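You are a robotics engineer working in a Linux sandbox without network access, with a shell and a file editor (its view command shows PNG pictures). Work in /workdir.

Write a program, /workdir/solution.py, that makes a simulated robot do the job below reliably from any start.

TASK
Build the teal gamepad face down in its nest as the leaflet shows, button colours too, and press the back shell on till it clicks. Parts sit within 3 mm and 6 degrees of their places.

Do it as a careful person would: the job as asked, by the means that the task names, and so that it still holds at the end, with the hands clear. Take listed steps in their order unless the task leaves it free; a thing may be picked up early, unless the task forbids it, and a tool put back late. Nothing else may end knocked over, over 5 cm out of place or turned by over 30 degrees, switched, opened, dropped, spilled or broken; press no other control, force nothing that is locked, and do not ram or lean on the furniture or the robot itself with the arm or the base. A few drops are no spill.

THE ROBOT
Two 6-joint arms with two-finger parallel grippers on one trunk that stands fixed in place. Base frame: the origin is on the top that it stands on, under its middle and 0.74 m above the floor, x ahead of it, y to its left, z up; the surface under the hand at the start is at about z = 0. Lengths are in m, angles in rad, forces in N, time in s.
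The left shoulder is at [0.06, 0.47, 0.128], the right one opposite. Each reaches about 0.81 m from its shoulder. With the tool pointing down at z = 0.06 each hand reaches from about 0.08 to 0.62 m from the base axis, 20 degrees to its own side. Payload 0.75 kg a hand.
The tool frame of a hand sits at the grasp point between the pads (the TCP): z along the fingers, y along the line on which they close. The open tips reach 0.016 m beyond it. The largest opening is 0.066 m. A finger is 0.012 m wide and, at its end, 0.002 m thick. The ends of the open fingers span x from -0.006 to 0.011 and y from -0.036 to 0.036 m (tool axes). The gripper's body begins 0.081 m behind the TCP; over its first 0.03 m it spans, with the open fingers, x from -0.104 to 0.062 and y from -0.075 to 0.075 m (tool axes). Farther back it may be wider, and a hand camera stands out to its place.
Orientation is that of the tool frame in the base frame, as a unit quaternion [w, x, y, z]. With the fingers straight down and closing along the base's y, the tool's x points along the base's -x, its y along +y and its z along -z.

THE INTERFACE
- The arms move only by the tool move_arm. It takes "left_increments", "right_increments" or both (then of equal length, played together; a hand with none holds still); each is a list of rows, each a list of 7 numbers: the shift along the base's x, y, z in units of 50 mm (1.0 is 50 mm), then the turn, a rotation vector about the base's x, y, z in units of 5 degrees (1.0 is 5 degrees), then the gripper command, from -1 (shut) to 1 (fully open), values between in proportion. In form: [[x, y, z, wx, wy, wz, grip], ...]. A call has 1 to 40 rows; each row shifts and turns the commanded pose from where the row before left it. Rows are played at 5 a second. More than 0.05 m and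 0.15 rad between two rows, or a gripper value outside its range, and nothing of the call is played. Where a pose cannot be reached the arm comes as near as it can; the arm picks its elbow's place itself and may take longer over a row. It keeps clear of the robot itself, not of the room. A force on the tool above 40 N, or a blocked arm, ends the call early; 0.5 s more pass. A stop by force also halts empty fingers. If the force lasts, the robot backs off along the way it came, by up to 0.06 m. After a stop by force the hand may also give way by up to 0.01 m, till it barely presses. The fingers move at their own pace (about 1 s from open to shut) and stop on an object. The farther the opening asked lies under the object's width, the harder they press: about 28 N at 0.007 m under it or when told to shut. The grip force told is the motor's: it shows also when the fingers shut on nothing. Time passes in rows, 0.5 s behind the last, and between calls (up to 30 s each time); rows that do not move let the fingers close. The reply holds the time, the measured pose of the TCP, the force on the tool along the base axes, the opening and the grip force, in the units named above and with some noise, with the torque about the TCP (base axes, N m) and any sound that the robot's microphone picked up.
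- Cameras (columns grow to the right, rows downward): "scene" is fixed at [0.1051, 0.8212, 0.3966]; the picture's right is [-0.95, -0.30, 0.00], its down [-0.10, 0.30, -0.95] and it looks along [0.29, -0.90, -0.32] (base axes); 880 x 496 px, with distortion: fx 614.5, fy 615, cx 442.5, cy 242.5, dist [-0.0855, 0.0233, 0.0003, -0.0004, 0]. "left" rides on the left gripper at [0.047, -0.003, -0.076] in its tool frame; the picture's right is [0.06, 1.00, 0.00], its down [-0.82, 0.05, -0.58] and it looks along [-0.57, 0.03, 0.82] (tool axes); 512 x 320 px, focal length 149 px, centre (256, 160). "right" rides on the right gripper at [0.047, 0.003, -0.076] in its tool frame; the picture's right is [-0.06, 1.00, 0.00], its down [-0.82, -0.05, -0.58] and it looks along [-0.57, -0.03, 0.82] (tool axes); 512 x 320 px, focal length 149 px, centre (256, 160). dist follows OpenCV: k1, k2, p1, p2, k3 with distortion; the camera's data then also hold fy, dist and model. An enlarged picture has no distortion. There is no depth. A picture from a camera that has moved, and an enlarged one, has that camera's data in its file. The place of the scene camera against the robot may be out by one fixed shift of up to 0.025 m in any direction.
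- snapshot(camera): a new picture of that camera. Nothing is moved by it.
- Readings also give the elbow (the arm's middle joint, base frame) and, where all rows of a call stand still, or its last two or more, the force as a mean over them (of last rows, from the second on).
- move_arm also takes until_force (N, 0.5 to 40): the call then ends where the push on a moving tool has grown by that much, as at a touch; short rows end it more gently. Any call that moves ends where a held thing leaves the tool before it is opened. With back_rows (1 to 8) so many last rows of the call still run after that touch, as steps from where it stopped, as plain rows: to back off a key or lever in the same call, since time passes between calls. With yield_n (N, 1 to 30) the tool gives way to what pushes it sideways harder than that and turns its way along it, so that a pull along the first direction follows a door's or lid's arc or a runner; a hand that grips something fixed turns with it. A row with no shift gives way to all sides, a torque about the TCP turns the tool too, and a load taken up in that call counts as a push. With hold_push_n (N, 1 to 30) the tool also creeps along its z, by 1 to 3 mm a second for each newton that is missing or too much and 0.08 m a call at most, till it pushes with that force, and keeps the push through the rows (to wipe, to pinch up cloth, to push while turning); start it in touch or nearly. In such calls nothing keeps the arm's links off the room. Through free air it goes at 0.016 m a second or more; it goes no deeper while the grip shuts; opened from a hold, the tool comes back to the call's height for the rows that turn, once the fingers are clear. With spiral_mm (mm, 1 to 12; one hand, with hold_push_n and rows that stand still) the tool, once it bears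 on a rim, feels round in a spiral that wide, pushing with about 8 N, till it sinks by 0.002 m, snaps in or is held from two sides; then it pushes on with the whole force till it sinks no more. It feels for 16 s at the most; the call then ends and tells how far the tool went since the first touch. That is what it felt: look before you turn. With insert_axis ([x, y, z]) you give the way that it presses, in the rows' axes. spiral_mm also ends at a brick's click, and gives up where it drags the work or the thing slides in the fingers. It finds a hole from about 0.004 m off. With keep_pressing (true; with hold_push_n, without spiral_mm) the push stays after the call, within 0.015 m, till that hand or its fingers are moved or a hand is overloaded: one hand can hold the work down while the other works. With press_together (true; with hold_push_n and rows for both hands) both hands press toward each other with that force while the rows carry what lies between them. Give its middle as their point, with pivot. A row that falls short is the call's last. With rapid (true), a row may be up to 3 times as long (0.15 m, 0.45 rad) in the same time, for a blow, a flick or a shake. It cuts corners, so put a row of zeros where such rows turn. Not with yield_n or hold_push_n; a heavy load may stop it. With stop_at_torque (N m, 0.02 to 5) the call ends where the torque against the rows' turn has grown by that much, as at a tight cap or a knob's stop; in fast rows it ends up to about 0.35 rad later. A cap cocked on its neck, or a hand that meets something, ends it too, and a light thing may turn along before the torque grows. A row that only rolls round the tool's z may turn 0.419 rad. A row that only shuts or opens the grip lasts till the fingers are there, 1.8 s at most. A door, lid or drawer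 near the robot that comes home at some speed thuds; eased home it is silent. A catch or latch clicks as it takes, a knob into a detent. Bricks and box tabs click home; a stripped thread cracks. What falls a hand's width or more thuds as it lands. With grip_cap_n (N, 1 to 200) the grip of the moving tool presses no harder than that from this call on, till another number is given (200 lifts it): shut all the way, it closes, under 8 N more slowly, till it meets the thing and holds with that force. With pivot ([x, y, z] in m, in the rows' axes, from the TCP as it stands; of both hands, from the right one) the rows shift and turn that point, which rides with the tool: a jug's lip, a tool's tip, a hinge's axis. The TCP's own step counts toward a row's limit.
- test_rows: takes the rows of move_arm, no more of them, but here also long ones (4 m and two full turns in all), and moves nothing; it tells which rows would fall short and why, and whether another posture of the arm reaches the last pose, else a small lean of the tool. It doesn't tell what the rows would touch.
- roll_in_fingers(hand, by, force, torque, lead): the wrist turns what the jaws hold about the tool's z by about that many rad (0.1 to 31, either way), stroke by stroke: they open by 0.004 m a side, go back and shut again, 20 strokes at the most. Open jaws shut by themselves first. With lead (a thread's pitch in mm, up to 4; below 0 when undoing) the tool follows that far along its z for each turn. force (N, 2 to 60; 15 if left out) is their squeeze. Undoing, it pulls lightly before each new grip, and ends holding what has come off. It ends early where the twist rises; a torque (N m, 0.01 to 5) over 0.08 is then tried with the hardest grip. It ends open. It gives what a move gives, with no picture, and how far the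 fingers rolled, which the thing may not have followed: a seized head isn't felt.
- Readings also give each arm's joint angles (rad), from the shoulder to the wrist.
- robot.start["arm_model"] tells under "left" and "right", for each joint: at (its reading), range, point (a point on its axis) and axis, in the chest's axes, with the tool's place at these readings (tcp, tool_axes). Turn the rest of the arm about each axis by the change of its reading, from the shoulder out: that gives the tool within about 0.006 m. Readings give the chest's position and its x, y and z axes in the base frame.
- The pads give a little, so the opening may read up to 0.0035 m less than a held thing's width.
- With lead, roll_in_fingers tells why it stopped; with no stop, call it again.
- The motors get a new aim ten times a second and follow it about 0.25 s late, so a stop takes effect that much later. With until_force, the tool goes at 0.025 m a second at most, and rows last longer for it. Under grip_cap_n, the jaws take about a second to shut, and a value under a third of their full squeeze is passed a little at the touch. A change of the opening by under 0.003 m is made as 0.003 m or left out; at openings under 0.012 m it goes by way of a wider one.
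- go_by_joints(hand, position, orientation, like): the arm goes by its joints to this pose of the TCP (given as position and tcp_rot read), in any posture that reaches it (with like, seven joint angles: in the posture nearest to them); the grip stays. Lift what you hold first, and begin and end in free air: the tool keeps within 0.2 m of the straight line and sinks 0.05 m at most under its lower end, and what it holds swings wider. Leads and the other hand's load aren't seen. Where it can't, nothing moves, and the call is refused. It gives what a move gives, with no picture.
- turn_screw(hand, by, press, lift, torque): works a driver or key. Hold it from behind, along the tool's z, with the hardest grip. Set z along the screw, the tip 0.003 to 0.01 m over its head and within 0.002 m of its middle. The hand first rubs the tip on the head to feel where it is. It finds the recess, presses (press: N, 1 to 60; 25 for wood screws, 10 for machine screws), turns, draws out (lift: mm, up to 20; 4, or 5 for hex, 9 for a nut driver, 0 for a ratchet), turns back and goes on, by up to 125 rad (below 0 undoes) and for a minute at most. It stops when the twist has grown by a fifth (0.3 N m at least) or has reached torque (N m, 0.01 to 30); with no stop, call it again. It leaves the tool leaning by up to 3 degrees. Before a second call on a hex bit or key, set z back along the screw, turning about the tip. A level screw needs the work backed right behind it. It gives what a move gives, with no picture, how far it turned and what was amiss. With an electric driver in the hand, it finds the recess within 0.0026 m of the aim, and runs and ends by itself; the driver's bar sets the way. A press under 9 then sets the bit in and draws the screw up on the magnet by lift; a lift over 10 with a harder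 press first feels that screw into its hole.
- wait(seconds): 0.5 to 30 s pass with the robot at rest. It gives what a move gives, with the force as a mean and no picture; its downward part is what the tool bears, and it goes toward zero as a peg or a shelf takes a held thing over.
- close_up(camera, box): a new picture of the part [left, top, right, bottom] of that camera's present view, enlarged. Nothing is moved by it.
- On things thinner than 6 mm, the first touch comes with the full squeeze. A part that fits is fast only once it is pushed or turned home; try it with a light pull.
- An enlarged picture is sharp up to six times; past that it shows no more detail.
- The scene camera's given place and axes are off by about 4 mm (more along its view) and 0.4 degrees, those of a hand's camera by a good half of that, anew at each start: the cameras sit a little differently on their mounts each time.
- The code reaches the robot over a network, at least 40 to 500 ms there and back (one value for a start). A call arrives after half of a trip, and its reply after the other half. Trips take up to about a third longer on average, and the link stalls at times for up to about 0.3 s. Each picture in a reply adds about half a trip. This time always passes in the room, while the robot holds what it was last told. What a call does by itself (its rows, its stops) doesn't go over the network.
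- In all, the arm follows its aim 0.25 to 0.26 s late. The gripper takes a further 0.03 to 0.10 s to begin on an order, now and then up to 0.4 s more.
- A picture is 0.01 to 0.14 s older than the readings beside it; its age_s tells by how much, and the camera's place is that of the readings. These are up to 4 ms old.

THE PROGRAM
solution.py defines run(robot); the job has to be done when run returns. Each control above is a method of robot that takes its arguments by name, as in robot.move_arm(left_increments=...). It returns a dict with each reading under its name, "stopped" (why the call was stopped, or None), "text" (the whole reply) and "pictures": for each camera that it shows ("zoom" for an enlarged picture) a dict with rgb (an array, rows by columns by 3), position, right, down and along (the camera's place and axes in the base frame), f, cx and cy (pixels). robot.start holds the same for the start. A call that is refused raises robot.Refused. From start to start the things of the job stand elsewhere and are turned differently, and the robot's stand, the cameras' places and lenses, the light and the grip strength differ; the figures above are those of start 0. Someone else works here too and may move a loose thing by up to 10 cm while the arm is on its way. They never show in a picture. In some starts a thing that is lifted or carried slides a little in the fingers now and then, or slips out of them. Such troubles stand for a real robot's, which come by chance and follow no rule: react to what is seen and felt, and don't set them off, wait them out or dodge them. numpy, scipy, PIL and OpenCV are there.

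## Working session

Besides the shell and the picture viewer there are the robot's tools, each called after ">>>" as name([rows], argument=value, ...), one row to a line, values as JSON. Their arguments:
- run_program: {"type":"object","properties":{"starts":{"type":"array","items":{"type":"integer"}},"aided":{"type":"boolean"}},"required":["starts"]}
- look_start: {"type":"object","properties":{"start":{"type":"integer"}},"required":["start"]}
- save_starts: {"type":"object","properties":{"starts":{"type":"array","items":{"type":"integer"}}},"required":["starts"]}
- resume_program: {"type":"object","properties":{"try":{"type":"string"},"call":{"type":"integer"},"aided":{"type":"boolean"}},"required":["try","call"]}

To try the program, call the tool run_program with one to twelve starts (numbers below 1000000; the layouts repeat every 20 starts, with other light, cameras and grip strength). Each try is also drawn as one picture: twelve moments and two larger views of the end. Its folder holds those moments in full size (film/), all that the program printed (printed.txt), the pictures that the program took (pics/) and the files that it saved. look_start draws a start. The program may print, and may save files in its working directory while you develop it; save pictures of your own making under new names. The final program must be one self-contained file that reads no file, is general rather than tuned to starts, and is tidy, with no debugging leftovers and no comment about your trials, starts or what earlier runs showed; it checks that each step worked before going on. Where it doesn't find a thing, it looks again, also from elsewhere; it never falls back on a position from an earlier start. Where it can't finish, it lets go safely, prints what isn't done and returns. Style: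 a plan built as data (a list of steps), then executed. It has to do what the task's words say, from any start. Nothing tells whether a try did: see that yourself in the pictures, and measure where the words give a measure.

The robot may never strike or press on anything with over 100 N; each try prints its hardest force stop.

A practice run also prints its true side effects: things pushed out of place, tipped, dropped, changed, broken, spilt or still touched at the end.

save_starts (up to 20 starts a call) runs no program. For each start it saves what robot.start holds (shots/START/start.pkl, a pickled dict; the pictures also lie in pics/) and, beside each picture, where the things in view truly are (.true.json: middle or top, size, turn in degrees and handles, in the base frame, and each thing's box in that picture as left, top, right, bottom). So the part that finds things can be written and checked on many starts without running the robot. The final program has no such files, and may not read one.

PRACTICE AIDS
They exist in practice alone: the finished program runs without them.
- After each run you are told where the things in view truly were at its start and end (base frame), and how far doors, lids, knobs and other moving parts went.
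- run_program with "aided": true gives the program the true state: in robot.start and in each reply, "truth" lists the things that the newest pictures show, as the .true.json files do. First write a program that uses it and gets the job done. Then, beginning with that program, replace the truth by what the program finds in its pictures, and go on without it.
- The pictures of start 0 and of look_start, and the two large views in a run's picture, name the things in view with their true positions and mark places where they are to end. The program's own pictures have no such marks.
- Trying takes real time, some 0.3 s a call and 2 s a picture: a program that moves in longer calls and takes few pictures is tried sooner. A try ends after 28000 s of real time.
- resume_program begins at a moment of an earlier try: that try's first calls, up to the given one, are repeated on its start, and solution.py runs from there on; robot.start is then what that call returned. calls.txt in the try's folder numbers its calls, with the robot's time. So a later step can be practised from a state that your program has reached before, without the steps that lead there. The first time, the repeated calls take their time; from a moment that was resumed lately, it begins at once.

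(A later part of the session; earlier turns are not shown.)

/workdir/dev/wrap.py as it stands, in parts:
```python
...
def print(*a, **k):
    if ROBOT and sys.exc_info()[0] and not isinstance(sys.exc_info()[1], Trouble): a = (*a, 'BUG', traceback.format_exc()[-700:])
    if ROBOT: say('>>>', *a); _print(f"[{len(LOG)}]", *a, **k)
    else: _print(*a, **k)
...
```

>>> run_program(starts=[100,103,106,109,112,117], aided=true)

```text
start 100: the program ran to its end; ended at 680 s after 288 calls; force stops 0; side effects: none; picture: runs/046_start100/film.png
truly, at the start (base frame, m): red pad button middle [0.391, -0.117, 0.013], turned 118.0 degrees; yellow pad button middle [0.496, 0.031, 0.007], turned 95.0 degrees; blue pad button middle [0.426, 0.038, 0.013], turned 29.0 degrees; green pad button middle [0.447, -0.016, 0.013], turned 86.0 degrees; direction cross middle [0.234, 0.289, 0.014], turned 38.0 degrees; contact pad middle [0.305, 0.24, 0.016], turned -90.0 degrees; contact pad middle [0.305, 0.3, 0.016], turned -90.0 degrees; main board middle [0.474, -0.123, 0.015], turned -69.0 degrees; flat battery middle [0.345, -0.165, 0.011], turned -90.0 degrees; upright rumble motor middle [0.413, -0.017, 0.017], turned -80.0 degrees; upright rumble motor middle [0.241, -0.096, 0.017], turned 29.0 degrees; teal back shell middle [0.416, 0.245, 0.015], turned -90.0 degrees; front shell middle [0.328, 0.05, 0.032], turned -90.0 degrees; grey work board middle [0.35, 0.05, 0.022], turned -90.0 degrees; teal gamepad leaflet middle [0.615, 0.05, 0.133], turned -90.0 degrees; blue jack plug middle [0.438, -0.376, 0.006], turned -90.0 degrees
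truly, at the end (base frame, m): red pad button middle [0.391, -0.117, 0.013], turned 118.0 degrees; yellow pad button middle [0.496, 0.031, 0.007], turned 95.0 degrees; blue pad button middle [0.426, 0.038, 0.013], turned 29.0 degrees; green pad button middle [0.447, -0.016, 0.013], turned 86.0 degrees; direction cross middle [0.351, 0.002, 0.026], turned 90.0 degrees; contact pad middle [0.305, 0.24, 0.016], turned -90.0 degrees; contact pad middle [0.305, 0.3, 0.016], turned -90.0 degrees; main board middle [0.475, -0.123, 0.015], turned -69.0 degrees; flat battery middle [0.345, -0.165, 0.011], turned -90.0 degrees; upright rumble motor middle [0.413, -0.017, 0.017], turned -80.0 degrees; upright rumble motor middle [0.241, -0.096, 0.017], turned 29.0 degrees; teal back shell middle [0.416, 0.245, 0.015], turned -90.0 degrees; blue patch lead middle [0.304, -0.478, 0.002]; yellow patch lead middle [0.329, -0.478, 0.002]; white patch lead middle [0.354, -0.478, 0.002]; red patch lead middle [0.381, -0.478, 0.002]
[39] The leaflet shows: {'far': 'red', 'left': 'yellow', 'near': 'blue', 'right': 'green'}
[132] Trouble: the cross is no longer where it was.
[192] RESULT 0 True stopovers 1
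[194] T neither hand can take the cross on from where it is
[208] Trouble: it can't be made out how the cross is turned.
[256] RESULT 1 True stopovers 0
[258] T neither hand can take the cross on from where it is
[287] RESULT 2 True stopovers 0
[288] sim 680 real 1634 cpu 261

start 103: the program ran to its end; ended at 807 s after 262 calls; force stops 0; side effects: none; picture: runs/046_start103/film.png
truly, at the start (base frame, m): red pad button middle [0.371, -0.19, 0.013], turned -31.0 degrees; yellow pad button middle [0.396, -0.13, 0.013], turned 25.0 degrees; blue pad button middle [0.459, 0.043, 0.013], turned 94.0 degrees; green pad button middle [0.49, -0.156, 0.007], turned 103.0 degrees; direction cross middle [0.237, 0.15, 0.014], turned 66.0 degrees; contact pad middle [0.305, 0.14, 0.016], turned -90.0 degrees; contact pad middle [0.305, 0.2, 0.016], turned -90.0 degrees; main board middle [0.43, -0.235, 0.022], turned -90.0 degrees; flat battery middle [0.362, -0.254, 0.011], turned 74.0 degrees; upright rumble motor middle [0.445, -0.142, 0.017], turned -80.0 degrees; upright rumble motor middle [0.254, -0.279, 0.017], turned -17.0 degrees; teal back shell middle [0.416, 0.145, 0.015], turned -90.0 degrees; front shell middle [0.328, -0.05, 0.032], turned -90.0 degrees; grey work board middle [0.35, -0.05, 0.022], turned -90.0 degrees; teal gamepad leaflet middle [0.617, -0.057, 0.133], turned -90.0 degrees; blue jack plug middle [0.438, -0.476, 0.006], turned -90.0 degrees
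truly, at the end (base frame, m): red pad button middle [0.372, -0.19, 0.013], turned -31.0 degrees; yellow pad button middle [0.396, -0.13, 0.013], turned 25.0 degrees; blue pad button middle [0.459, 0.043, 0.013], turned 94.0 degrees; direction cross middle [0.352, -0.098, 0.026], turned -90.0 degrees; contact pad middle [0.306, 0.14, 0.016], turned -90.0 degrees; contact pad middle [0.306, 0.2, 0.016], turned -90.0 degrees; main board middle [0.431, -0.235, 0.022], turned -90.0 degrees; flat battery middle [0.362, -0.254, 0.011], turned 74.0 degrees; upright rumble motor middle [0.445, -0.142, 0.017], turned -80.0 degrees; upright rumble motor middle [0.255, -0.279, 0.017], turned -17.0 degrees; teal back shell middle [0.417, 0.145, 0.015], turned -90.0 degrees; yellow cloth middle [0.299, 0.501, 0.023], its own corners [[0.298, 0.508, 0.001], [0.269, 0.407, 0.001], [0.282, 0.477, 0.06], [0.32, 0.619, 0.001]], 22% lying open; blue patch lead middle [0.303, -0.578, 0.002]; yellow patch lead middle [0.328, -0.578, 0.002]; white patch lead middle [0.354, -0.578, 0.002]; red patch lead middle [0.381, -0.578, 0.002]
[38] The leaflet shows: {'far': 'red', 'left': 'yellow', 'near': 'blue', 'right': 'green'}
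[195] RESULT 0 True stopovers 2
[199] T neither hand can take the cross on from where it is
[230] RESULT 1 True stopovers 0
[232] T neither hand can take the cross on from where it is
[261] RESULT 2 True stopovers 0
[262] sim 807 real 2014 cpu 335

start 106: the program ran to its end; ended at 2570 s after 622 calls; force stops 0; side effects: none; picture: runs/046_start106/film.png
truly, at the start (base frame, m): red pad button middle [0.369, 0.036, 0.013], turned -77.0 degrees; yellow pad button middle [0.316, -0.091, 0.013], turned -153.0 degrees; blue pad button middle [0.419, 0.018, 0.013], turned 178.0 degrees; green pad button middle [0.36, 0.072, 0.013], turned -54.0 degrees; direction cross middle [0.189, 0.091, 0.014], turned -79.0 degrees; contact pad middle [0.255, 0.19, 0.016], turned -90.0 degrees; contact pad middle [0.255, 0.25, 0.016], turned -90.0 degrees; main board middle [0.38, -0.185, 0.022], turned -90.0 degrees; flat battery middle [0.295, -0.215, 0.011], turned -90.0 degrees; upright rumble motor middle [0.443, -0.179, 0.013], turned 29.0 degrees; upright rumble motor middle [0.141, -0.037, 0.011], turned -147.0 degrees; teal back shell middle [0.366, 0.195, 0.015], turned -90.0 degrees; front shell middle [0.278, 0.0, 0.032], turned -90.0 degrees; grey work board middle [0.3, 0.0, 0.022], turned -90.0 degrees; teal gamepad leaflet middle [0.565, 0.0, 0.133], turned -90.0 degrees; blue jack plug middle [0.388, -0.426, 0.006], turned -90.0 degrees
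truly, at the end (base frame, m): red pad button middle [0.369, 0.036, 0.013], turned -77.0 degrees; yellow pad button middle [0.304, -0.089, 0.012], turned -128.0 degrees; blue pad button middle [0.419, 0.018, 0.013], turned 178.0 degrees; green pad button middle [0.36, 0.072, 0.013], turned -54.0 degrees; direction cross middle [0.302, -0.048, 0.026], turned -180.0 degrees; contact pad middle [0.255, 0.19, 0.016], turned -90.0 degrees; contact pad middle [0.255, 0.25, 0.016], turned -90.0 degrees; main board middle [0.381, -0.185, 0.022], turned -90.0 degrees; flat battery middle [0.295, -0.215, 0.011], turned -90.0 degrees; upright rumble motor middle [0.441, -0.179, 0.011], turned 27.0 degrees; upright rumble motor middle [0.141, -0.037, 0.011], turned -147.0 degrees; teal back shell middle [0.366, 0.195, 0.015], turned -90.0 degrees; blue jack plug middle [0.388, -0.426, 0.006], turned -90.0 degrees; blue patch lead middle [0.254, -0.528, 0.002]; yellow patch lead middle [0.279, -0.528, 0.002]; yellow cloth middle [0.249, 0.552, 0.023], its own corners [[0.247, 0.558, 0.001], [0.219, 0.457, 0.001], [0.231, 0.527, 0.06], [0.27, 0.67, 0.001]], 22% lying open
[38] The leaflet shows: {'far': 'red', 'left': 'yellow', 'near': 'blue', 'right': 'green'}
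[198] Trouble: the cross is not to be found.
[498] RESULT 0 True stopovers 2
[500] T neither hand can take the cross on from where it is
[517] Trouble: it can't be made out how the cross is turned.
[542] Trouble: the cross is no longer where it was.
[579] RESULT 1 True stopovers 0
[581] T neither hand can take the cross on from where it is
[621] RESULT 2 True stopovers 0
[622] sim 2570 real 5146 cpu 1530

start 109: the program ran to its end; ended at 505 s after 189 calls; force stops 0; side effects: none; picture: runs/046_start109/film.png
truly, at the start (base frame, m): red pad button middle [0.472, 0.043, 0.013], turned -84.0 degrees; yellow pad button middle [0.424, -0.003, 0.013], turned -162.0 degrees; blue pad button middle [0.419, -0.229, 0.013], turned 128.0 degrees; green pad button middle [0.405, 0.033, 0.013], turned -166.0 degrees; direction cross middle [0.233, -0.025, 0.014], turned 58.0 degrees; contact pad middle [0.305, 0.14, 0.016], turned -90.0 degrees; contact pad middle [0.305, 0.2, 0.016], turned -90.0 degrees; main board middle [0.496, -0.25, 0.013], turned -98.0 degrees; flat battery middle [0.367, -0.237, 0.011], turned -15.0 degrees; upright rumble motor middle [0.345, -0.185, 0.017], turned -90.0 degrees; upright rumble motor middle [0.242, -0.265, 0.017], turned 155.0 degrees; teal back shell middle [0.416, 0.145, 0.015], turned -90.0 degrees; front shell middle [0.328, -0.05, 0.032], turned -90.0 degrees; grey work board middle [0.35, -0.05, 0.022], turned -90.0 degrees; teal gamepad leaflet middle [0.619, 0.05, 0.133], turned -89.0 degrees; blue jack plug middle [0.438, -0.476, 0.006], turned -90.0 degrees
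truly, at the end (base frame, m): red pad button middle [0.472, 0.043, 0.013], turned -84.0 degrees; yellow pad button middle [0.424, -0.003, 0.013], turned -162.0 degrees; blue pad button middle [0.419, -0.229, 0.013], turned 128.0 degrees; green pad button middle [0.405, 0.033, 0.013], turned -167.0 degrees; direction cross middle [0.351, -0.097, 0.026], turned 90.0 degrees; contact pad middle [0.305, 0.14, 0.016], turned -90.0 degrees; contact pad middle [0.305, 0.2, 0.016], turned -90.0 degrees; main board middle [0.497, -0.25, 0.013], turned -98.0 degrees; flat battery middle [0.367, -0.237, 0.011], turned -15.0 degrees; upright rumble motor middle [0.345, -0.185, 0.017], turned -90.0 degrees; upright rumble motor middle [0.242, -0.265, 0.017], turned 155.0 degrees; teal back shell middle [0.416, 0.145, 0.015], turned -90.0 degrees; yellow cloth middle [0.299, 0.502, 0.023], its own corners [[0.297, 0.508, 0.001], [0.269, 0.407, 0.001], [0.282, 0.477, 0.06], [0.32, 0.62, 0.001]], 22% lying open; blue jack plug middle [0.438, -0.476, 0.006], turned -90.0 degrees; blue patch lead middle [0.304, -0.578, 0.002]; yellow patch lead middle [0.329, -0.578, 0.002]
[39] The leaflet shows: {'far': 'red', 'left': 'yellow', 'near': 'blue', 'right': 'green'}
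[128] RESULT 0 True stopovers 0
[130] T neither hand can take the cross on from where it is
[158] RESULT 1 True stopovers 0
[160] T neither hand can take the cross on from where it is
[188] RESULT 2 True stopovers 0
[189] sim 504 real 1307 cpu 239

start 112: the program ran to its end; ended at 717 s after 222 calls; force stops 0; side effects: none; picture: runs/046_start112/film.png
truly, at the start (base frame, m): red pad button middle [0.393, -0.027, 0.013], turned 6.0 degrees; yellow pad button middle [0.363, -0.15, 0.013], turned -146.0 degrees; green pad button middle [0.491, -0.082, 0.006], turned -74.0 degrees; direction cross middle [0.234, 0.124, 0.014], turned 102.0 degrees; contact pad middle [0.305, 0.14, 0.016], turned -90.0 degrees; contact pad middle [0.305, 0.2, 0.016], turned -90.0 degrees; main board middle [0.43, -0.235, 0.022], turned -90.0 degrees; flat battery middle [0.345, -0.265, 0.011], turned -90.0 degrees; upright rumble motor middle [0.345, -0.185, 0.017], turned -90.0 degrees; upright rumble motor middle [0.247, -0.28, 0.017], turned -128.0 degrees; teal back shell middle [0.416, 0.145, 0.015], turned -90.0 degrees; front shell middle [0.328, -0.05, 0.032], turned -90.0 degrees; grey work board middle [0.35, -0.05, 0.022], turned -90.0 degrees; teal gamepad leaflet middle [0.614, -0.08, 0.133], turned -93.0 degrees; yellow cloth middle [0.299, 0.502, 0.023], its own corners [[0.297, 0.508, 0.001], [0.269, 0.407, 0.001], [0.282, 0.477, 0.06], [0.32, 0.62, 0.001]], 22% lying open; blue jack plug middle [0.438, -0.476, 0.006], turned -90.0 degrees
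truly, at the end (base frame, m): red pad button middle [0.394, -0.025, 0.013], turned 6.0 degrees; yellow pad button middle [0.364, -0.148, 0.013], turned -146.0 degrees; blue pad button middle [0.476, -0.136, 0.013], turned 41.0 degrees; green pad button middle [0.491, -0.082, 0.006], turned -74.0 degrees; direction cross middle [0.352, -0.096, 0.026], turned 90.0 degrees; contact pad middle [0.305, 0.142, 0.016], turned -90.0 degrees; contact pad middle [0.305, 0.202, 0.016], turned -90.0 degrees; main board middle [0.431, -0.233, 0.022], turned -90.0 degrees; flat battery middle [0.346, -0.263, 0.011], turned -90.0 degrees; upright rumble motor middle [0.346, -0.183, 0.017], turned -90.0 degrees; upright rumble motor middle [0.248, -0.278, 0.017], turned -128.0 degrees; teal back shell middle [0.417, 0.147, 0.015], turned -90.0 degrees; yellow cloth middle [0.299, 0.502, 0.023], its own corners [[0.297, 0.508, 0.001], [0.269, 0.407, 0.001], [0.282, 0.477, 0.06], [0.32, 0.62, 0.001]], 22% lying open; blue patch lead middle [0.304, -0.578, 0.002]; yellow patch lead middle [0.329, -0.578, 0.002]; white patch lead middle [0.354, -0.578, 0.002]
[38] The leaflet shows: {'far': 'red', 'left': 'yellow', 'near': 'blue', 'right': 'green'}
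[106] Trouble: the fingers missed the cross.
[143] RESULT 0 True stopovers 0
[145] T neither hand can take the cross on from where it is
[158] Trouble: the right arm was stopped in row 5 (right hand): the held thing left the tool.
[192] RESULT 1 True stopovers 0
[194] T neither hand can take the cross on from where it is
[221] RESULT 2 True stopovers 0
[222] sim 717 real 1731 cpu 367

start 117: the program ran to its end; ended at 596 s after 197 calls; force stops 0; side effects: none; picture: runs/046_start117/film.png
truly, at the start (base frame, m): red pad button middle [0.495, 0.023, 0.007], turned -41.0 degrees; yellow pad button middle [0.383, -0.173, 0.013], turned 50.0 degrees; blue pad button middle [0.49, -0.045, 0.007], turned -126.0 degrees; green pad button middle [0.413, -0.061, 0.013], turned 102.0 degrees; direction cross middle [0.252, 0.13, 0.014], turned 1.0 degrees; contact pad middle [0.305, 0.09, 0.016], turned -90.0 degrees; contact pad middle [0.305, 0.15, 0.016], turned -90.0 degrees; main board middle [0.43, -0.285, 0.022], turned -90.0 degrees; flat battery middle [0.347, -0.243, 0.011], turned -96.0 degrees; upright rumble motor middle [0.49, -0.296, 0.013], turned 135.0 degrees; upright rumble motor middle [0.325, -0.341, 0.017], turned 36.0 degrees; teal back shell middle [0.416, 0.095, 0.015], turned -90.0 degrees; front shell middle [0.328, -0.1, 0.032], turned -90.0 degrees; grey work board middle [0.35, -0.1, 0.022], turned -90.0 degrees; teal gamepad leaflet middle [0.615, -0.1, 0.133], turned -90.0 degrees; yellow cloth middle [0.299, 0.452, 0.023], its own corners [[0.297, 0.458, 0.001], [0.269, 0.357, 0.001], [0.282, 0.427, 0.06], [0.32, 0.57, 0.001]], 22% lying open
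truly, at the end (base frame, m): red pad button middle [0.495, 0.023, 0.007], turned -41.0 degrees; yellow pad button middle [0.383, -0.173, 0.013], turned 50.0 degrees; green pad button middle [0.413, -0.061, 0.013], turned 102.0 degrees; direction cross middle [0.352, -0.147, 0.026], turned -180.0 degrees; contact pad middle [0.305, 0.09, 0.016], turned -90.0 degrees; contact pad middle [0.305, 0.15, 0.016], turned -90.0 degrees; main board middle [0.43, -0.285, 0.022], turned -90.0 degrees; flat battery middle [0.347, -0.243, 0.011], turned -96.0 degrees; upright rumble motor middle [0.49, -0.296, 0.013], turned 134.0 degrees; upright rumble motor middle [0.325, -0.341, 0.017], turned 36.0 degrees; teal back shell middle [0.416, 0.095, 0.015], turned -90.0 degrees; yellow cloth middle [0.299, 0.452, 0.023], its own corners [[0.297, 0.458, 0.001], [0.269, 0.357, 0.001], [0.282, 0.427, 0.06], [0.32, 0.57, 0.001]], 22% lying open; blue jack plug middle [0.438, -0.526, 0.006], turned -90.0 degrees; blue patch lead middle [0.304, -0.628, 0.002]; front shell middle [0.328, -0.1, 0.032], turned -90.0 degrees; yellow patch lead middle [0.329, -0.628, 0.002]
[38] The leaflet shows: {'far': 'red', 'left': 'yellow', 'near': 'blue', 'right': 'green'}
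[130] RESULT 0 True stopovers 0
[132] T neither hand can take the cross on from where it is
[162] RESULT 1 True stopovers 0
[166] T neither hand can take the cross on from where it is
[196] RESULT 2 True stopovers 0
[197] sim 596 real 1520 cpu 299
```

```bash
cd /workdir; for s in 100 103; do echo "#### $s"; sed -n '/===== flip 0/,/RESULT 0/p' runs/046_start$s/dev.txt | grep -v "down \|see_shell" | cut -c1-170 | awk '/TRUE/{ $1="";$2=""; if ($0==last) next; last=$0 } {print}' | sed "s/'size': \[[^]]*\], //; s/'foot_top_z.*//"; done
```

```text
#### 100
[63 181s] ===== flip 0
  TRUE {'centre': [0.234, 0.289, 0.014], 'yaw': 38.0, 'tilt': 0, 
[65 192s] located [233.1 293.3   6.8] tilt 0.0 yaw 0.3 s0.84
[65 192s] plan left final c6.7 w30 o42.0 pick az -15 lean 25 put az 166 lean 25 q3 1.44
[68 199s]   approach q0.88 n89 [ 1.1 -1.   0.7 -0.1  0.  -0.2] 
[74 206s]   grip 28.4
[76 211s] flip at [345.  -88.6 120. ] tilt 90.0 yaw 50.0 az -130 lean -90 cross tilt 116.0
[82 231s] ===== cross
  TRUE {'centre': [0.327, -0.127, 0.014], 'yaw': -155.0, 'tilt': 0, 
[91 280s] located [ 330.6 -121.2    6.4] tilt 0.1 yaw 0.7 s0.91
[91 280s] plan right final c2.3 w30 o42.0 pick az 91 lean -15 put az 1 lean -15 q3 1.09
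[94 288s]   approach q0.91 n123 [-0.1 -0.  -0.2  0.1  0.   0.1] 
[105 302s]   grip 28.4
  TRUE {'centre': [0.327, -0.127, 0.04], 'yaw': -155.0, 'tilt': 0, 
[107 304s]   measure_load q0.93 n105 [-0.8  0.   0.1 -0.1 -0.4  0.3] 
[107 304s] plan right RELAY [240.  60.   6.] c3.2 w30 o42.0 pick - put az 81 lean -15 q3 1.28
[107 304s]   turn [ 330.7 -121.3   31.7] tilt 0.5 yaw 26.1
  TRUE {'centre': [0.239, 0.056, 0.041], 'yaw': -166.0, 'tilt': 0, 
[110 310s]   measure_load q0.90 n104 [ 0.  -0.   0.1 -0.   0.1  0.1] 
  TRUE {'centre': [0.239, 0.056, 0.014], 'yaw': -165.0, 'tilt': 0, 
[128 349s] located [240.3  61.1   5.8] tilt 0.1 yaw 15.9 s0.81
[128 349s] plan left final c2.2 w30 o42.0 pick az -74 lean -15 put az 1 lean -15 q3 1.18
  TRUE {'centre': [0.27, 0.027, 0.014], 'yaw': -157.0, 'tilt': 0, 
[132 362s]   approach q0.16 n123 [-5.2 -2.9  0.2 -0.  -0.  -0. ] 
[132 362s] >>> Trouble: the cross is no longer where it was.
[134 365s] ===== cross
[140 383s] not confirmed [240.  61.  14.]
[148 418s] located [271.4  32.    5.5] tilt 0.0 yaw -0.7 s0.81
[148 418s] plan right final c2.3 w30 o42.0 pick az 104 lean -15 put az 16 lean -15 q3 1.18
[152 435s]   approach q0.92 n123 [-0.4  0.   0.5  0.2  0.1  0.2] 
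[159 444s]   grip 28.4
  TRUE {'centre': [0.268, 0.026, 0.035], 'yaw': -156.0, 'tilt': 1, 
[161 446s]   measure_load q0.92 n105 [-0.6  0.1  0.1 -0.5 -0.   1.1] 
[161 446s] plan right final c2.5 w30 o42.0 pick - put az -8 lean -15 q3 1.04
[161 446s]   turn [268.8  30.8  26.6] tilt 1.0 yaw 24.3
  TRUE {'centre': [0.351, 0.0, 0.054], 'yaw': 90.0, 'tilt': 0, 
  TRUE {'centre': [0.351, 0.0, 0.054], 'yaw': 90.0, 'tilt': 0, 
[165 454s]   measure_load q0.86 n105 [ 0.1  0.   0.  -0.   0.1  0.1] 
  TRUE {'centre': [0.352, 0.002, 0.055], 'yaw': 90.0, 'tilt': 0, 
[179 470s]   measure_load q0.87 n105 [-0.  -0.   0.1  0.   0.1 -0. ] 
  TRUE {'centre': [0.352, 0.002, 0.026], 'yaw': 90.0, 'tilt': 0, 
[192 486s]   sits_right q0.89 n93 [ 0.6 -0.4 -0.6 -0.1  0.1 -0.6] across 0.3 along 0.9
[192 486s] >>> RESULT 0 True stopovers 1
#### 103
[62 202s] ===== flip 0
  TRUE {'centre': [0.237, 0.15, 0.014], 'yaw': 66.0, 'tilt': 0, 
[65 227s] located [231.3 153.1   6.7] tilt 0.0 yaw 0.4 s0.83
[65 227s] plan left final c7.7 w30 o42.0 pick az -105 lean 25 put az 165 lean 25 q3 0.75
[68 235s]   approach q0.62 n72 [ 0.3 -1.4  0.5  0.  -0.   0. ] 
[74 245s]   grip 28.4
[76 250s] flip at [ 317.7 -185.   135. ] tilt 85.0 yaw -110.0 az -110 lean -95 cross tilt 120.0
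[80 264s] HEARD thud
[82 273s] ===== cross
  TRUE {'centre': [0.328, -0.173, 0.014], 'yaw': -101.0, 'tilt': 165, 
[91 328s] not confirmed [ 322. -171.   14.]
[99 371s] located [ 322.3 -172.1   21.7] tilt 166.0 yaw -10.6 s0.72
[99 371s] plan right RELAY [420.  -8.  35.] c68.5 w25.5 o37.5 pick az 79 lean 31 put az 90 lean -65 q3 1.65
[102 385s]   approach q0.94 n153 [ 0.2  0.1  0.1  0.4 -0.2 -0.4] 
[108 394s]   grip 24.8
  TRUE {'centre': [0.425, -0.004, 0.064], 'yaw': 94.0, 'tilt': 76, 
[112 404s]   measure_load q0.70 n132 [ 0.1 -0.3 -0.5 -0.4  0.1  0.4] 
[112 404s]   measure_load q0.77 n134 [-1.3 -0.3 -1.1 -1.1  7.4  0.5] 
  TRUE {'centre': [0.42, -0.002, 0.02], 'yaw': 86.0, 'tilt': 76, 
[128 450s] located [413.9  -8.1  18.2] tilt 75.4 yaw 90.3 s0.79
[128 450s] plan left RELAY [285.  75.   6.] c7.2 w30 o42.0 pick az 87 lean 35 put az -31 lean -40 q3 2.11
[132 470s]   approach q0.92 n128 [-0.7  0.5  0.5  0.4 -0.   0.1] 
[139 482s]   grip 28.4
  TRUE {'centre': [0.418, -0.004, 0.044], 'yaw': 81.0, 'tilt': 76, 
[141 484s]   measure_load q0.96 n111 [ 0.3 -0.2  0.   0.2  0.5 -1.5] 
[141 484s] plan left RELAY [285.  75.   6.] c7.2 w30 o42.0 pick - put az -30 lean -40 q3 2.10
[141 484s]   turn [411.3  -9.4  42.7] tilt 75.7 yaw 86.3
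  TRUE {'centre': [0.29, 0.07, 0.037], 'yaw': -31.0, 'tilt': 1, 
[144 495s]   measure_load q0.90 n110 [-0.1 -0.1 -0.1  0.  -0.  -0.2] 
  TRUE {'centre': [0.291, 0.069, 0.014], 'yaw': -31.0, 'tilt': 0, 
[162 536s] located [285.1  70.7   6.9] tilt 0.1 yaw -29.9 s0.82
[162 536s] plan right final c2.1 w30 o42.0 pick az 75 lean -15 put az 15 lean -15 q3 1.68
[166 557s]   approach q0.90 n123 [-0.5  0.5 -2.7 -0.1 -0.   0.1] 
[173 569s]   grip 28.4
  TRUE {'centre': [0.291, 0.068, 0.036], 'yaw': -32.0, 'tilt': 0, 
[175 572s]   measure_load q0.89 n105 [-0.2 -0.2 -0.4  0.2 -0.1 -0.4] 
[175 572s] plan right final c2.1 w30 o42.0 pick - put az 16 lean -15 q3 1.69
[175 572s]   turn [285.2  70.2  25.8] tilt 0.4 yaw -31.1
  TRUE {'centre': [0.35, -0.097, 0.054], 'yaw': -90.0, 'tilt': 0, 
  TRUE {'centre': [0.35, -0.098, 0.053], 'yaw': -90.0, 'tilt': 0, 
[179 579s]   measure_load q0.86 n103 [ 0.1 -0.  -0.   0.   0.1 -0.1] 
  TRUE {'centre': [0.352, -0.098, 0.026], 'yaw': -91.0, 'tilt': 0, 
[195 602s]   sits_right q0.84 n93 [ 0.5  0.5 -1.3  0.2  0.2  0.2] across 0.3 along 1.4
[195 602s] >>> RESULT 0 True stopovers 2
```

```bash
cd /workdir; for s in 106; do echo "#### $s"; sed -n '/===== flip 0/,/RESULT 1/p' runs/046_start$s/dev.txt | grep -v "down \|see_shell" | cut -c1-170 | awk '/TRUE/{ a=$1; $1="";$2=""; if ($0==last) next; last=$0; $1=a } {print}' | sed "s/'size': \[[^]]*\], //; s/'foot_top_z.*//"; done
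```

```text
#### 106
[67 213s] ===== flip 0
[69  TRUE {'centre': [0.189, 0.091, 0.014], 'yaw': -79.0, 'tilt': 0, 
[69 220s] located [186.9  90.5   6.4] tilt 0.0 yaw 2.7 s0.77
[69 220s] plan right final c8.1 w30 o42.0 pick az -12 lean 25 put az 166 lean 25 q3 1.51
[73 232s]   approach q0.73 n90 [-0.2 -0.1 -0.5  0.  -0.   0. ] 
[85 249s]   grip 28.6
[87 254s] flip at [ 353.5 -115.   120. ] tilt 90.0 yaw -110.0 az 70 lean -90 cross tilt 115.0
[91 271s] HEARD thud
[93 281s] ===== cross
[95  TRUE {'centre': [0.347, -0.087, 0.02], 'yaw': 66.0, 'tilt': 76, 
[130 519s] not confirmed [416. 208.  32.]
[187 819s] not confirmed [344. -88.  18.]
[198 900s] not confirmed [346. -85.  19.]
[198 900s] >>> Trouble: the cross is not to be found.
[200 912s] ===== cross
[237 1150s] not confirmed [291.  85.  36.]
[294 1475s] not confirmed [324.  36.  36.]
[307 1570s] located [339.8 -82.   18.9] tilt 76.6 yaw 49.8 s0.77
[307 1570s] plan right RELAY [376. -23.  18.] c42.8 w30 o42.0 pick az -23 lean -38 put az 97 lean -38 q3 1.57
[310 1588s]   approach q0.55 n137 [-0.   0.5 -1.8  0.1 -0.8 -0.4] 
[317 1598s]   grip 28.6
[321  TRUE {'centre': [0.377, -0.018, 0.049], 'yaw': -174.0, 'tilt': 76, 
[321 1610s]   measure_load q0.46 n131 [ 0.2  0.1 -0.4  0.  -0.2  1.1] 
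[321 1610s]   measure_load q0.47 n131 [ 0.7  0.3 -1.  -0.5 -0.4  2.5] 
[331  TRUE {'centre': [0.375, -0.019, 0.02], 'yaw': -174.0, 'tilt': 76, 
[335 1644s] not confirmed [374. -16.  19.]
[372 1847s] not confirmed [374. -16.  14.]
[428 2139s] located [375.1 -24.8  17.5] tilt 75.6 yaw 96.0 s0.79
[428 2139s] plan left RELAY [405. -15.   6.] c7.6 w30 o42.0 pick az 97 lean 31 put az -74 lean -45 q3 1.61
[432 2161s]   approach q0.95 n122 [-0.3 -0.2  0.3  0.5  0.3 -0.2] 
[439 2171s]   grip 28.6
[441  TRUE {'centre': [0.375, -0.02, 0.045], 'yaw': -174.0, 'tilt': 76, 
[441 2173s]   measure_load q0.93 n114 [ 1.2  0.1  0.6  0.   0.1 -0.1] 
[441 2173s] plan left RELAY [405. -30.   6.] c7.6 w30 o42.0 pick - put az -74 lean -45 q3 1.55
[441 2173s]   turn [374.9 -25.9  42.8] tilt 75.3 yaw 97.0
[444  TRUE {'centre': [0.407, -0.033, 0.044], 'yaw': 15.0, 'tilt': 0, 
[444 2184s]   measure_load q0.91 n114 [-0.  -0.   0.1  0.  -0.  -0. ] 
[454  TRUE {'centre': [0.405, -0.032, 0.014], 'yaw': 15.0, 'tilt': 0, 
[454 2199s] located [404.8 -29.2   5.4] tilt 0.0 yaw -74.5 s0.85
[454 2199s] plan right final c2.2 w30 o42.0 pick az 30 lean -15 put az 16 lean -15 q3 1.59
[458 2218s]   approach q0.92 n123 [-0.6 -0.  -0.3 -0.  -0.1  0.1] 
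[466 2229s]   grip 28.4
[468  TRUE {'centre': [0.405, -0.034, 0.036], 'yaw': 15.0, 'tilt': 1, 
[468 2231s]   measure_load q0.88 n105 [ 0.4 -0.1 -0.2 -0.1  0.   0.3] 
[468 2231s] plan right final c3.0 w30 o42.0 pick - put az 15 lean -15 q3 1.58
[468 2231s]   turn [403.9 -31.1  26.8] tilt 0.6 yaw -74.3
[471  TRUE {'centre': [0.301, -0.048, 0.055], 'yaw': 0.0, 'tilt': 0, 
[472 2236s]   measure_load q0.83 n108 [ 0.1  0.  -0.1 -0.   0.1 -0. ] 
[482  TRUE {'centre': [0.302, -0.048, 0.057], 'yaw': 0.0, 'tilt': 0, 
[483  TRUE {'centre': [0.302, -0.047, 0.058], 'yaw': 0.0, 'tilt': 0, 
[483 2250s]   measure_load q0.86 n107 [ 0.  -0.   0.  -0.1  0.2  0. ] 
[497  TRUE {'centre': [0.302, -0.048, 0.026], 'yaw': 0.0, 'tilt': 0, 
[498 2270s]   sits_right q0.91 n93 [ 0.6 -0.1 -0.5  0.1 -0.   0.4] across 0.4 along 0.7
[498 2270s] >>> RESULT 0 True stopovers 2
[498 2270s] ===== flip 1
[500 2280s] located [301.2 -46.   17. ] tilt 0.0 yaw -89.5 s0.97
[500 2280s] >>> T neither hand can take the cross on from where it is
[500 2280s] ===== cross
[504 2311s] located [301.1 -45.8  17.2] tilt 0.6 yaw -89.5 s1.00
[504 2311s] plan left final c11.1 w30 o38.0 pick az -120 lean -10 put az -119 lean -10 q3 0.95
[508 2333s]   approach q0.96 n103 [ 0.3 -0.6  0.1 -0.2 -0.1 -0.1] 
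[515 2344s]   grip 28.6
[517  TRUE {'centre': [0.303, -0.048, 0.049], 'yaw': 0.0, 'tilt': 0, 
[517 2346s]   measure_load q0.90 n111 [-0.1  0.2  0.2 -0.3  0.   0.5] 
[517 2346s] >>> Trouble: it can't be made out how the cross is turned.
[518 2348s]   grip 28.6
[521  TRUE {'centre': [0.212, 0.0, 0.04], 'yaw': 45.0, 'tilt': 0, 
[521 2354s]   measure_load q0.90 n111 [-0.1  0.   0.1 -0.1 -0.2  0.2] 
[534  TRUE {'centre': [0.212, 0.0, 0.014], 'yaw': 45.0, 'tilt': 0, 
[534 2371s] ===== cross
[538 2383s] located [210.4   0.1  27.5] tilt 180.0 yaw 0.6 s0.87
[538 2383s] plan right RELAY [390.  -8.  34.] c70.0 w25.5 o37.5 pick az 1 lean 35 put az 90 lean -65 q3 1.77
[542 2403s]   approach q0.46 n161 [ 0.7  0.6  0.6  0.  -0.1  0.6] 
[542 2403s] >>> Trouble: the cross is no longer where it was.
[544 2407s] ===== cross
[550 2437s] located [210.6   0.5   5.5] tilt 0.1 yaw 0.6 s0.85
[550 2437s] plan right final c2.8 w30 o42.0 pick az 91 lean -15 put az 1 lean -15 q3 1.53
[553 2443s]   approach q0.90 n123 [-0.  -0.6 -0.   0.1  0.   0.1] 
[560 2452s]   grip 28.6
[562  TRUE {'centre': [0.213, 0.0, 0.037], 'yaw': 45.0, 'tilt': 0, 
[562 2454s]   measure_load q0.84 n115 [ 0.1 -0.1  0.1 -0.  -0.1 -0. ] 
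[562 2454s] plan right final c4.1 w30 o42.0 pick - put az -135 lean -15 q3 1.08
[562 2454s]   turn [211.4  -0.7  28.1] tilt 0.3 yaw -44.4
[565  TRUE {'centre': [0.301, -0.05, 0.052], 'yaw': -180.0, 'tilt': 1, 
[566 2463s]   measure_load q0.87 n115 [-0.   0.   0.1 -0.1  0.1  0.2] 
[578  TRUE {'centre': [0.301, -0.047, 0.026], 'yaw': -180.0, 'tilt': 0, 
[579 2480s]   sits_right q0.96 n122 [-1.   0.4 -0.9  0.   0.5  0. ] across 0.5 along 1.2
[579 2480s] >>> RESULT 1 True stopovers 0
```

```bash
cd /workdir; for s in 109 112 117; do echo "#### $s"; sed -n '/===== flip 0/,/RESULT 1/p' runs/046_start$s/dev.txt | grep  "TRUE\|located\|>>>\|confirmed\|HEARD\|approach" | cut -c1-170 | awk '/TRUE/{ a=$1; $1="";$2=""; if ($0==last) next; last=$0; $1=a; held=$0; next } {if (held!="") print held; held=""; print}' | sed "s/'size': \[[^]]*\], //; s/'foot_top_z.*//"; done; cd dev; cat sh.py | head -20; ls ../runs/046_start106/dbg | awk -F_ '$1>=535 && $1<=550' | tr '\n' ' '; python3 sh.py 046_start106 536 550 3 512
```

```text
#### 109
[73  TRUE {'centre': [0.233, -0.025, 0.014], 'yaw': 58.0, 'tilt': 0, 
[73 224s] located [228.7 -22.9   4.8] tilt 0.0 yaw -1.3 s0.79
[77 236s]   approach q0.86 n87 [0.1 0.3 1.4 0.1 0.1 0.2] 
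[89 263s] HEARD thud
[93  TRUE {'centre': [0.448, -0.025, 0.014], 'yaw': 102.0, 'tilt': 0, 
[99 335s] located [444.1 -21.3   5.9] tilt 0.1 yaw 6.1 s0.87
[102 345s]   approach q0.86 n123 [-0.7 -0.3  0.1 -0.1 -0.1 -0. ] 
[127  TRUE {'centre': [0.352, -0.098, 0.026], 'yaw': 90.0, 'tilt': 0, 
[128 375s] >>> RESULT 0 True stopovers 0
[130 381s] located [347.8 -95.2  17.3] tilt 0.1 yaw 0.4 s0.88
[130 381s] >>> T neither hand can take the cross on from where it is
[132 395s] located [347.6 -95.   17.4] tilt 0.1 yaw 0.4 s0.88
[135 412s]   approach q0.89 n92 [ 0.5 -0.1 -0.1  0.1  0.1 -0.2] 
[157  TRUE {'centre': [0.351, -0.098, 0.026], 'yaw': 90.0, 'tilt': 0, 
[158 438s] >>> RESULT 1 True stopovers 0
#### 112
[65  TRUE {'centre': [0.234, 0.124, 0.014], 'yaw': 102.0, 'tilt': 0, 
[65 214s] located [227.1 125.3   6.4] tilt 0.0 yaw 1.9 s0.82
[68 221s]   approach q0.76 n89 [ 0.8 -2.   0.8  0.  -0.   0. ] 
[85  TRUE {'centre': [0.333, -0.224, 0.014], 'yaw': 178.0, 'tilt': 0, 
[96 377s] located [ 328.9 -222.3   28.2] tilt 179.8 yaw -16.0 s0.86
[99 398s]   approach q0.51 n135 [ 0.5 -0.6 -0.2  0.  -0.1  0.4] 
[106 412s] >>> Trouble: the fingers missed the cross.
[108  TRUE {'centre': [0.336, -0.217, 0.014], 'yaw': 180.0, 'tilt': 0, 
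[114 439s] located [ 331.7 -215.8    6.8] tilt 0.0 yaw -15.6 s0.81
[117 449s]   approach q0.92 n124 [ 0.1  0.1 -0.4  0.1  0.  -0.2] 
[142  TRUE {'centre': [0.351, -0.098, 0.026], 'yaw': 90.0, 'tilt': 0, 
[143 489s] >>> RESULT 0 True stopovers 0
[145 498s] located [346.4 -96.8  17.4] tilt 0.0 yaw -90.2 s0.91
[145 498s] >>> T neither hand can take the cross on from where it is
[147 514s] located [346.2 -96.9  17.5] tilt 0.0 yaw -90.2 s0.90
[150 532s]   approach q0.88 n124 [-0.  -0.1  0.2  0.   0.   0. ] 
[158 544s] >>> Trouble: the right arm was stopped in row 5 (right hand): the held thing left the tool.
[161  TRUE {'centre': [0.352, -0.096, 0.026], 'yaw': 90.0, 'tilt': 0, 
[165 584s] located [347.1 -94.6  17.4] tilt 0.0 yaw -3.8 s0.93
[168 602s]   approach q0.93 n124 [ 0.2  0.1  0.1  0.1  0.  -0.2] 
[191  TRUE {'centre': [0.352, -0.096, 0.026], 'yaw': 90.0, 'tilt': 0, 
[192 636s] >>> RESULT 1 True stopovers 0
#### 117
[61  TRUE {'centre': [0.252, 0.13, 0.014], 'yaw': 1.0, 'tilt': 0, 
[61 205s] located [257.1 130.6   6.5] tilt 0.0 yaw -0.1 s0.82
[65 220s]   approach q0.74 n91 [-6.1 -0.4 -1.   0.1 -0.   0.1] 
[69 236s]   approach q0.86 n91 [ 0.1 -0.7 -0.4  0.   0.  -0.1] 
[86 270s] HEARD thud
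[90  TRUE {'centre': [0.335, -0.114, 0.036], 'yaw': -148.0, 'tilt': 39, 
[96 344s] located [ 333.  -109.1   27.8] tilt 39.0 yaw 18.7 s0.83
[98 363s]   approach q0.90 n127 [-0.1 -1.1  0.7 -0.5 -0.2  0.3] 
[129  TRUE {'centre': [0.351, -0.148, 0.026], 'yaw': -1.0, 'tilt': 0, 
[130 405s] >>> RESULT 0 True stopovers 0
[132 416s] located [ 351.4 -148.    17.2] tilt 0.1 yaw 179.3 s0.93
[132 416s] >>> T neither hand can take the cross on from where it is
[134 431s] located [ 351.4 -148.1   17.3] tilt 0.1 yaw 179.3 s0.92
[137 451s]   approach q0.94 n119 [-0.7  0.4  0.2  0.1 -0.1  0.2] 
[161  TRUE {'centre': [0.351, -0.147, 0.026], 'yaw': 0.0, 'tilt': 0, 
[162 482s] >>> RESULT 1 True stopovers 0
"""sh.py RUN first last cols width : sheet of a final run's own pictures"""
import sys,glob,cv2,numpy as np,os
run,a,b,cols,w=sys.argv[1],*map(int,sys.argv[2:6])
ims=[]
for f in sorted(glob.glob(f'/workdir/runs/{run}/pics/*_zoom.png'),key=lambda f:int(os.path.basename(f).split('_')[0])):
    n=int(os.path.basename(f).split('_')[0])
    if a<=n<=b:
        im=cv2.imread(f); im=(255*(im/255)**0.7).astype(np.uint8); im=cv2.resize(im,(w,w*5//8),interpolation=cv2.INTER_AREA); cv2.putText(im,str(n),(3,14),0,0.5,(0,255,255),1); ims.append(im)
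ims+=[ims[0]*0]*(-len(ims)%cols)
cv2.imwrite('/workdir/v/a.png',np.vstack([np.hstack(ims[k:k+cols]) for k in range(0,len(ims),cols)]))
0536_0.jpg 0536_1.jpg 0536_2.jpg 0538_0.jpg 0538_1.jpg 0538_2.jpg 0542_0.jpg 0544_0.jpg 0546_0.jpg 0546_1.jpg 0546_2.jpg 0548_0.jpg 0550_0.jpg 
```

View /workdir/v/a.png

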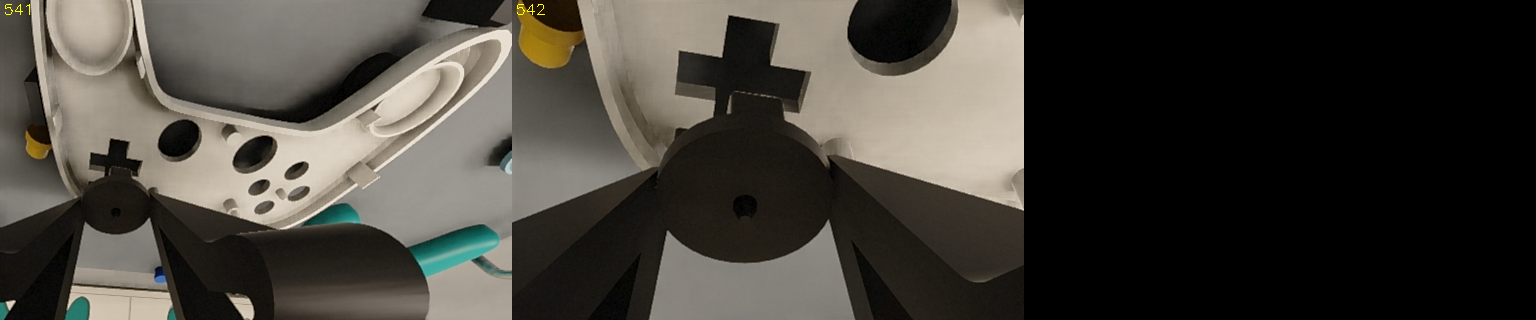

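```bash
cd /workdir; ls runs/046_start112/dbg | awk -F_ '$1>=92 && $1<=99' | tr '\n' ' '; python3 - <<'EOF'
import cv2,numpy as np,glob
fs=[]
for r,cs in (('106',(536,538,542)),('112',(94,96,99))):
    for c in cs:
        g=sorted(glob.glob(f'/workdir/runs/046_start{r}/dbg/{c:04d}_0.jpg')); fs+=g
ims=[cv2.resize(cv2.imread(f),(512,320)) for f in fs]; ims+=[ims[0]*0]*(-len(ims)%3)
cv2.imwrite('v/a.png',np.vstack([np.hstack(ims[k:k+3]) for k in range(0,len(ims),3)])); print(fs)
EOF
cat dev/c11.py; sed -n 105,125p src/p2_models.py
```

```text
0092_0.jpg 0092_1.jpg 0092_2.jpg 0092_3.jpg 0092_4.jpg 0094_0.jpg 0094_1.jpg 0094_2.jpg 0096_0.jpg 0096_1.jpg 0096_2.jpg 0099_0.jpg ['/workdir/runs/046_start106/dbg/0536_0.jpg', '/workdir/runs/046_start106/dbg/0538_0.jpg', '/workdir/runs/046_start106/dbg/0542_0.jpg', '/workdir/runs/046_start112/dbg/0094_0.jpg', '/workdir/runs/046_start112/dbg/0096_0.jpg', '/workdir/runs/046_start112/dbg/0099_0.jpg']
from lv import *
from lv import _print
import replay; replay.refine=refine=replay._refine
M=cross_model(False); half=int(os.environ['H'])
def flipped(model,fit,view,blur,top):
    disc=pose_of(11*Z); upright=pose_of(apply(fit.pose,11*Z))
    tips=[np.eye(4)]+[turned(axis,lean) for lean in (14,28) for axis in np.c_[circle(1,corners=8),np.zeros(8)]]
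    poses=np.concatenate([upright@tip@turned(X,180)@turned(Z,np.arange(0,90,15))@inv(disc) for tip in tips])
    grain=view.grain(max(1.0,blur*view.scale_at(upright[:3,3])))
    fits=[refine(model,p,view,FINE[1:],belief(p,(4,4,6),8)) for p in snap(model,poses,view,grain,4)[:top]]
    return max(fits,key=lambda f:f.found,default=Fit(fit.pose))
data=pickle.load(open('/tmp/side0.pkl','rb'))+pickle.load(open('/tmp/side1.pkl','rb'))
for name,flip,v,f in data[half::2]:
    t=time.time(); r=[flipped(M,f,v,b,8) for b in (0.35,0.6)]
    _print(name,'FLIP' if flip else 'up',f"t{tilt_of(f.pose):.0f} q{f.quality:.2f} f{f.found:.0f}",*[f"| t{tilt_of(g.pose):.0f} q{g.quality:.2f} f{g.found:.0f} r{g.found/f.found:.2f}" for g in r],f"{time.time()-t:.1f}s",flush=True)
def button_model(name):
    rgb, colour = BUTTON_COLOURS[name]
    levels = [(2.6, 0), (1.52, 1.2), (1.52, 9), (0.06, 9), (0.06, 13)]
    solids = [Solid(rings_of(circle(7, corners=24), part)) for part in (levels[:3], levels[3:])]
    return Model(solids, edges_of(circle(7), levels, colour_key(rgb), ridges=[4], spacing=0.8), colour)


def cross_model(lifted):
    """A disc on four arms, whose ends show from below; their sides stand out from the shadow only once it is lifted."""
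    solids = [prism(circle(15, corners=24), 9, 13), prism(rectangle(12.75, 4.25), 0, 9),
              prism(rectangle(4.25, 12.75), 0, 9), prism(circle(2, corners=12), 13, 17)]
    nub = edges_of(circle(2, corners=20), [(0, 13), (0, 16)], LIGHT, signed=False, spacing=0.6)
    ends = edges_of(plus_sign(12.5, 4), [(0, 0)], LIGHT, ridges=[0], signed=False, outlines=False)
    edges = [edges_of(circle(15, corners=72), [(0, 9), (0, 13)], LIGHT, ridges=[1], signed=False),
             nub[nub["at"][:, 2] < 16], turned_over(ends)]
    if lifted:
        edges.append(edges_of(plus_sign(12.73, 4.23), [(0, 0.3), (0, 9)], -LIGHT, spacing=0.5))
    return Model(solids, np.concatenate(edges), "dark")


def pad_model():
```

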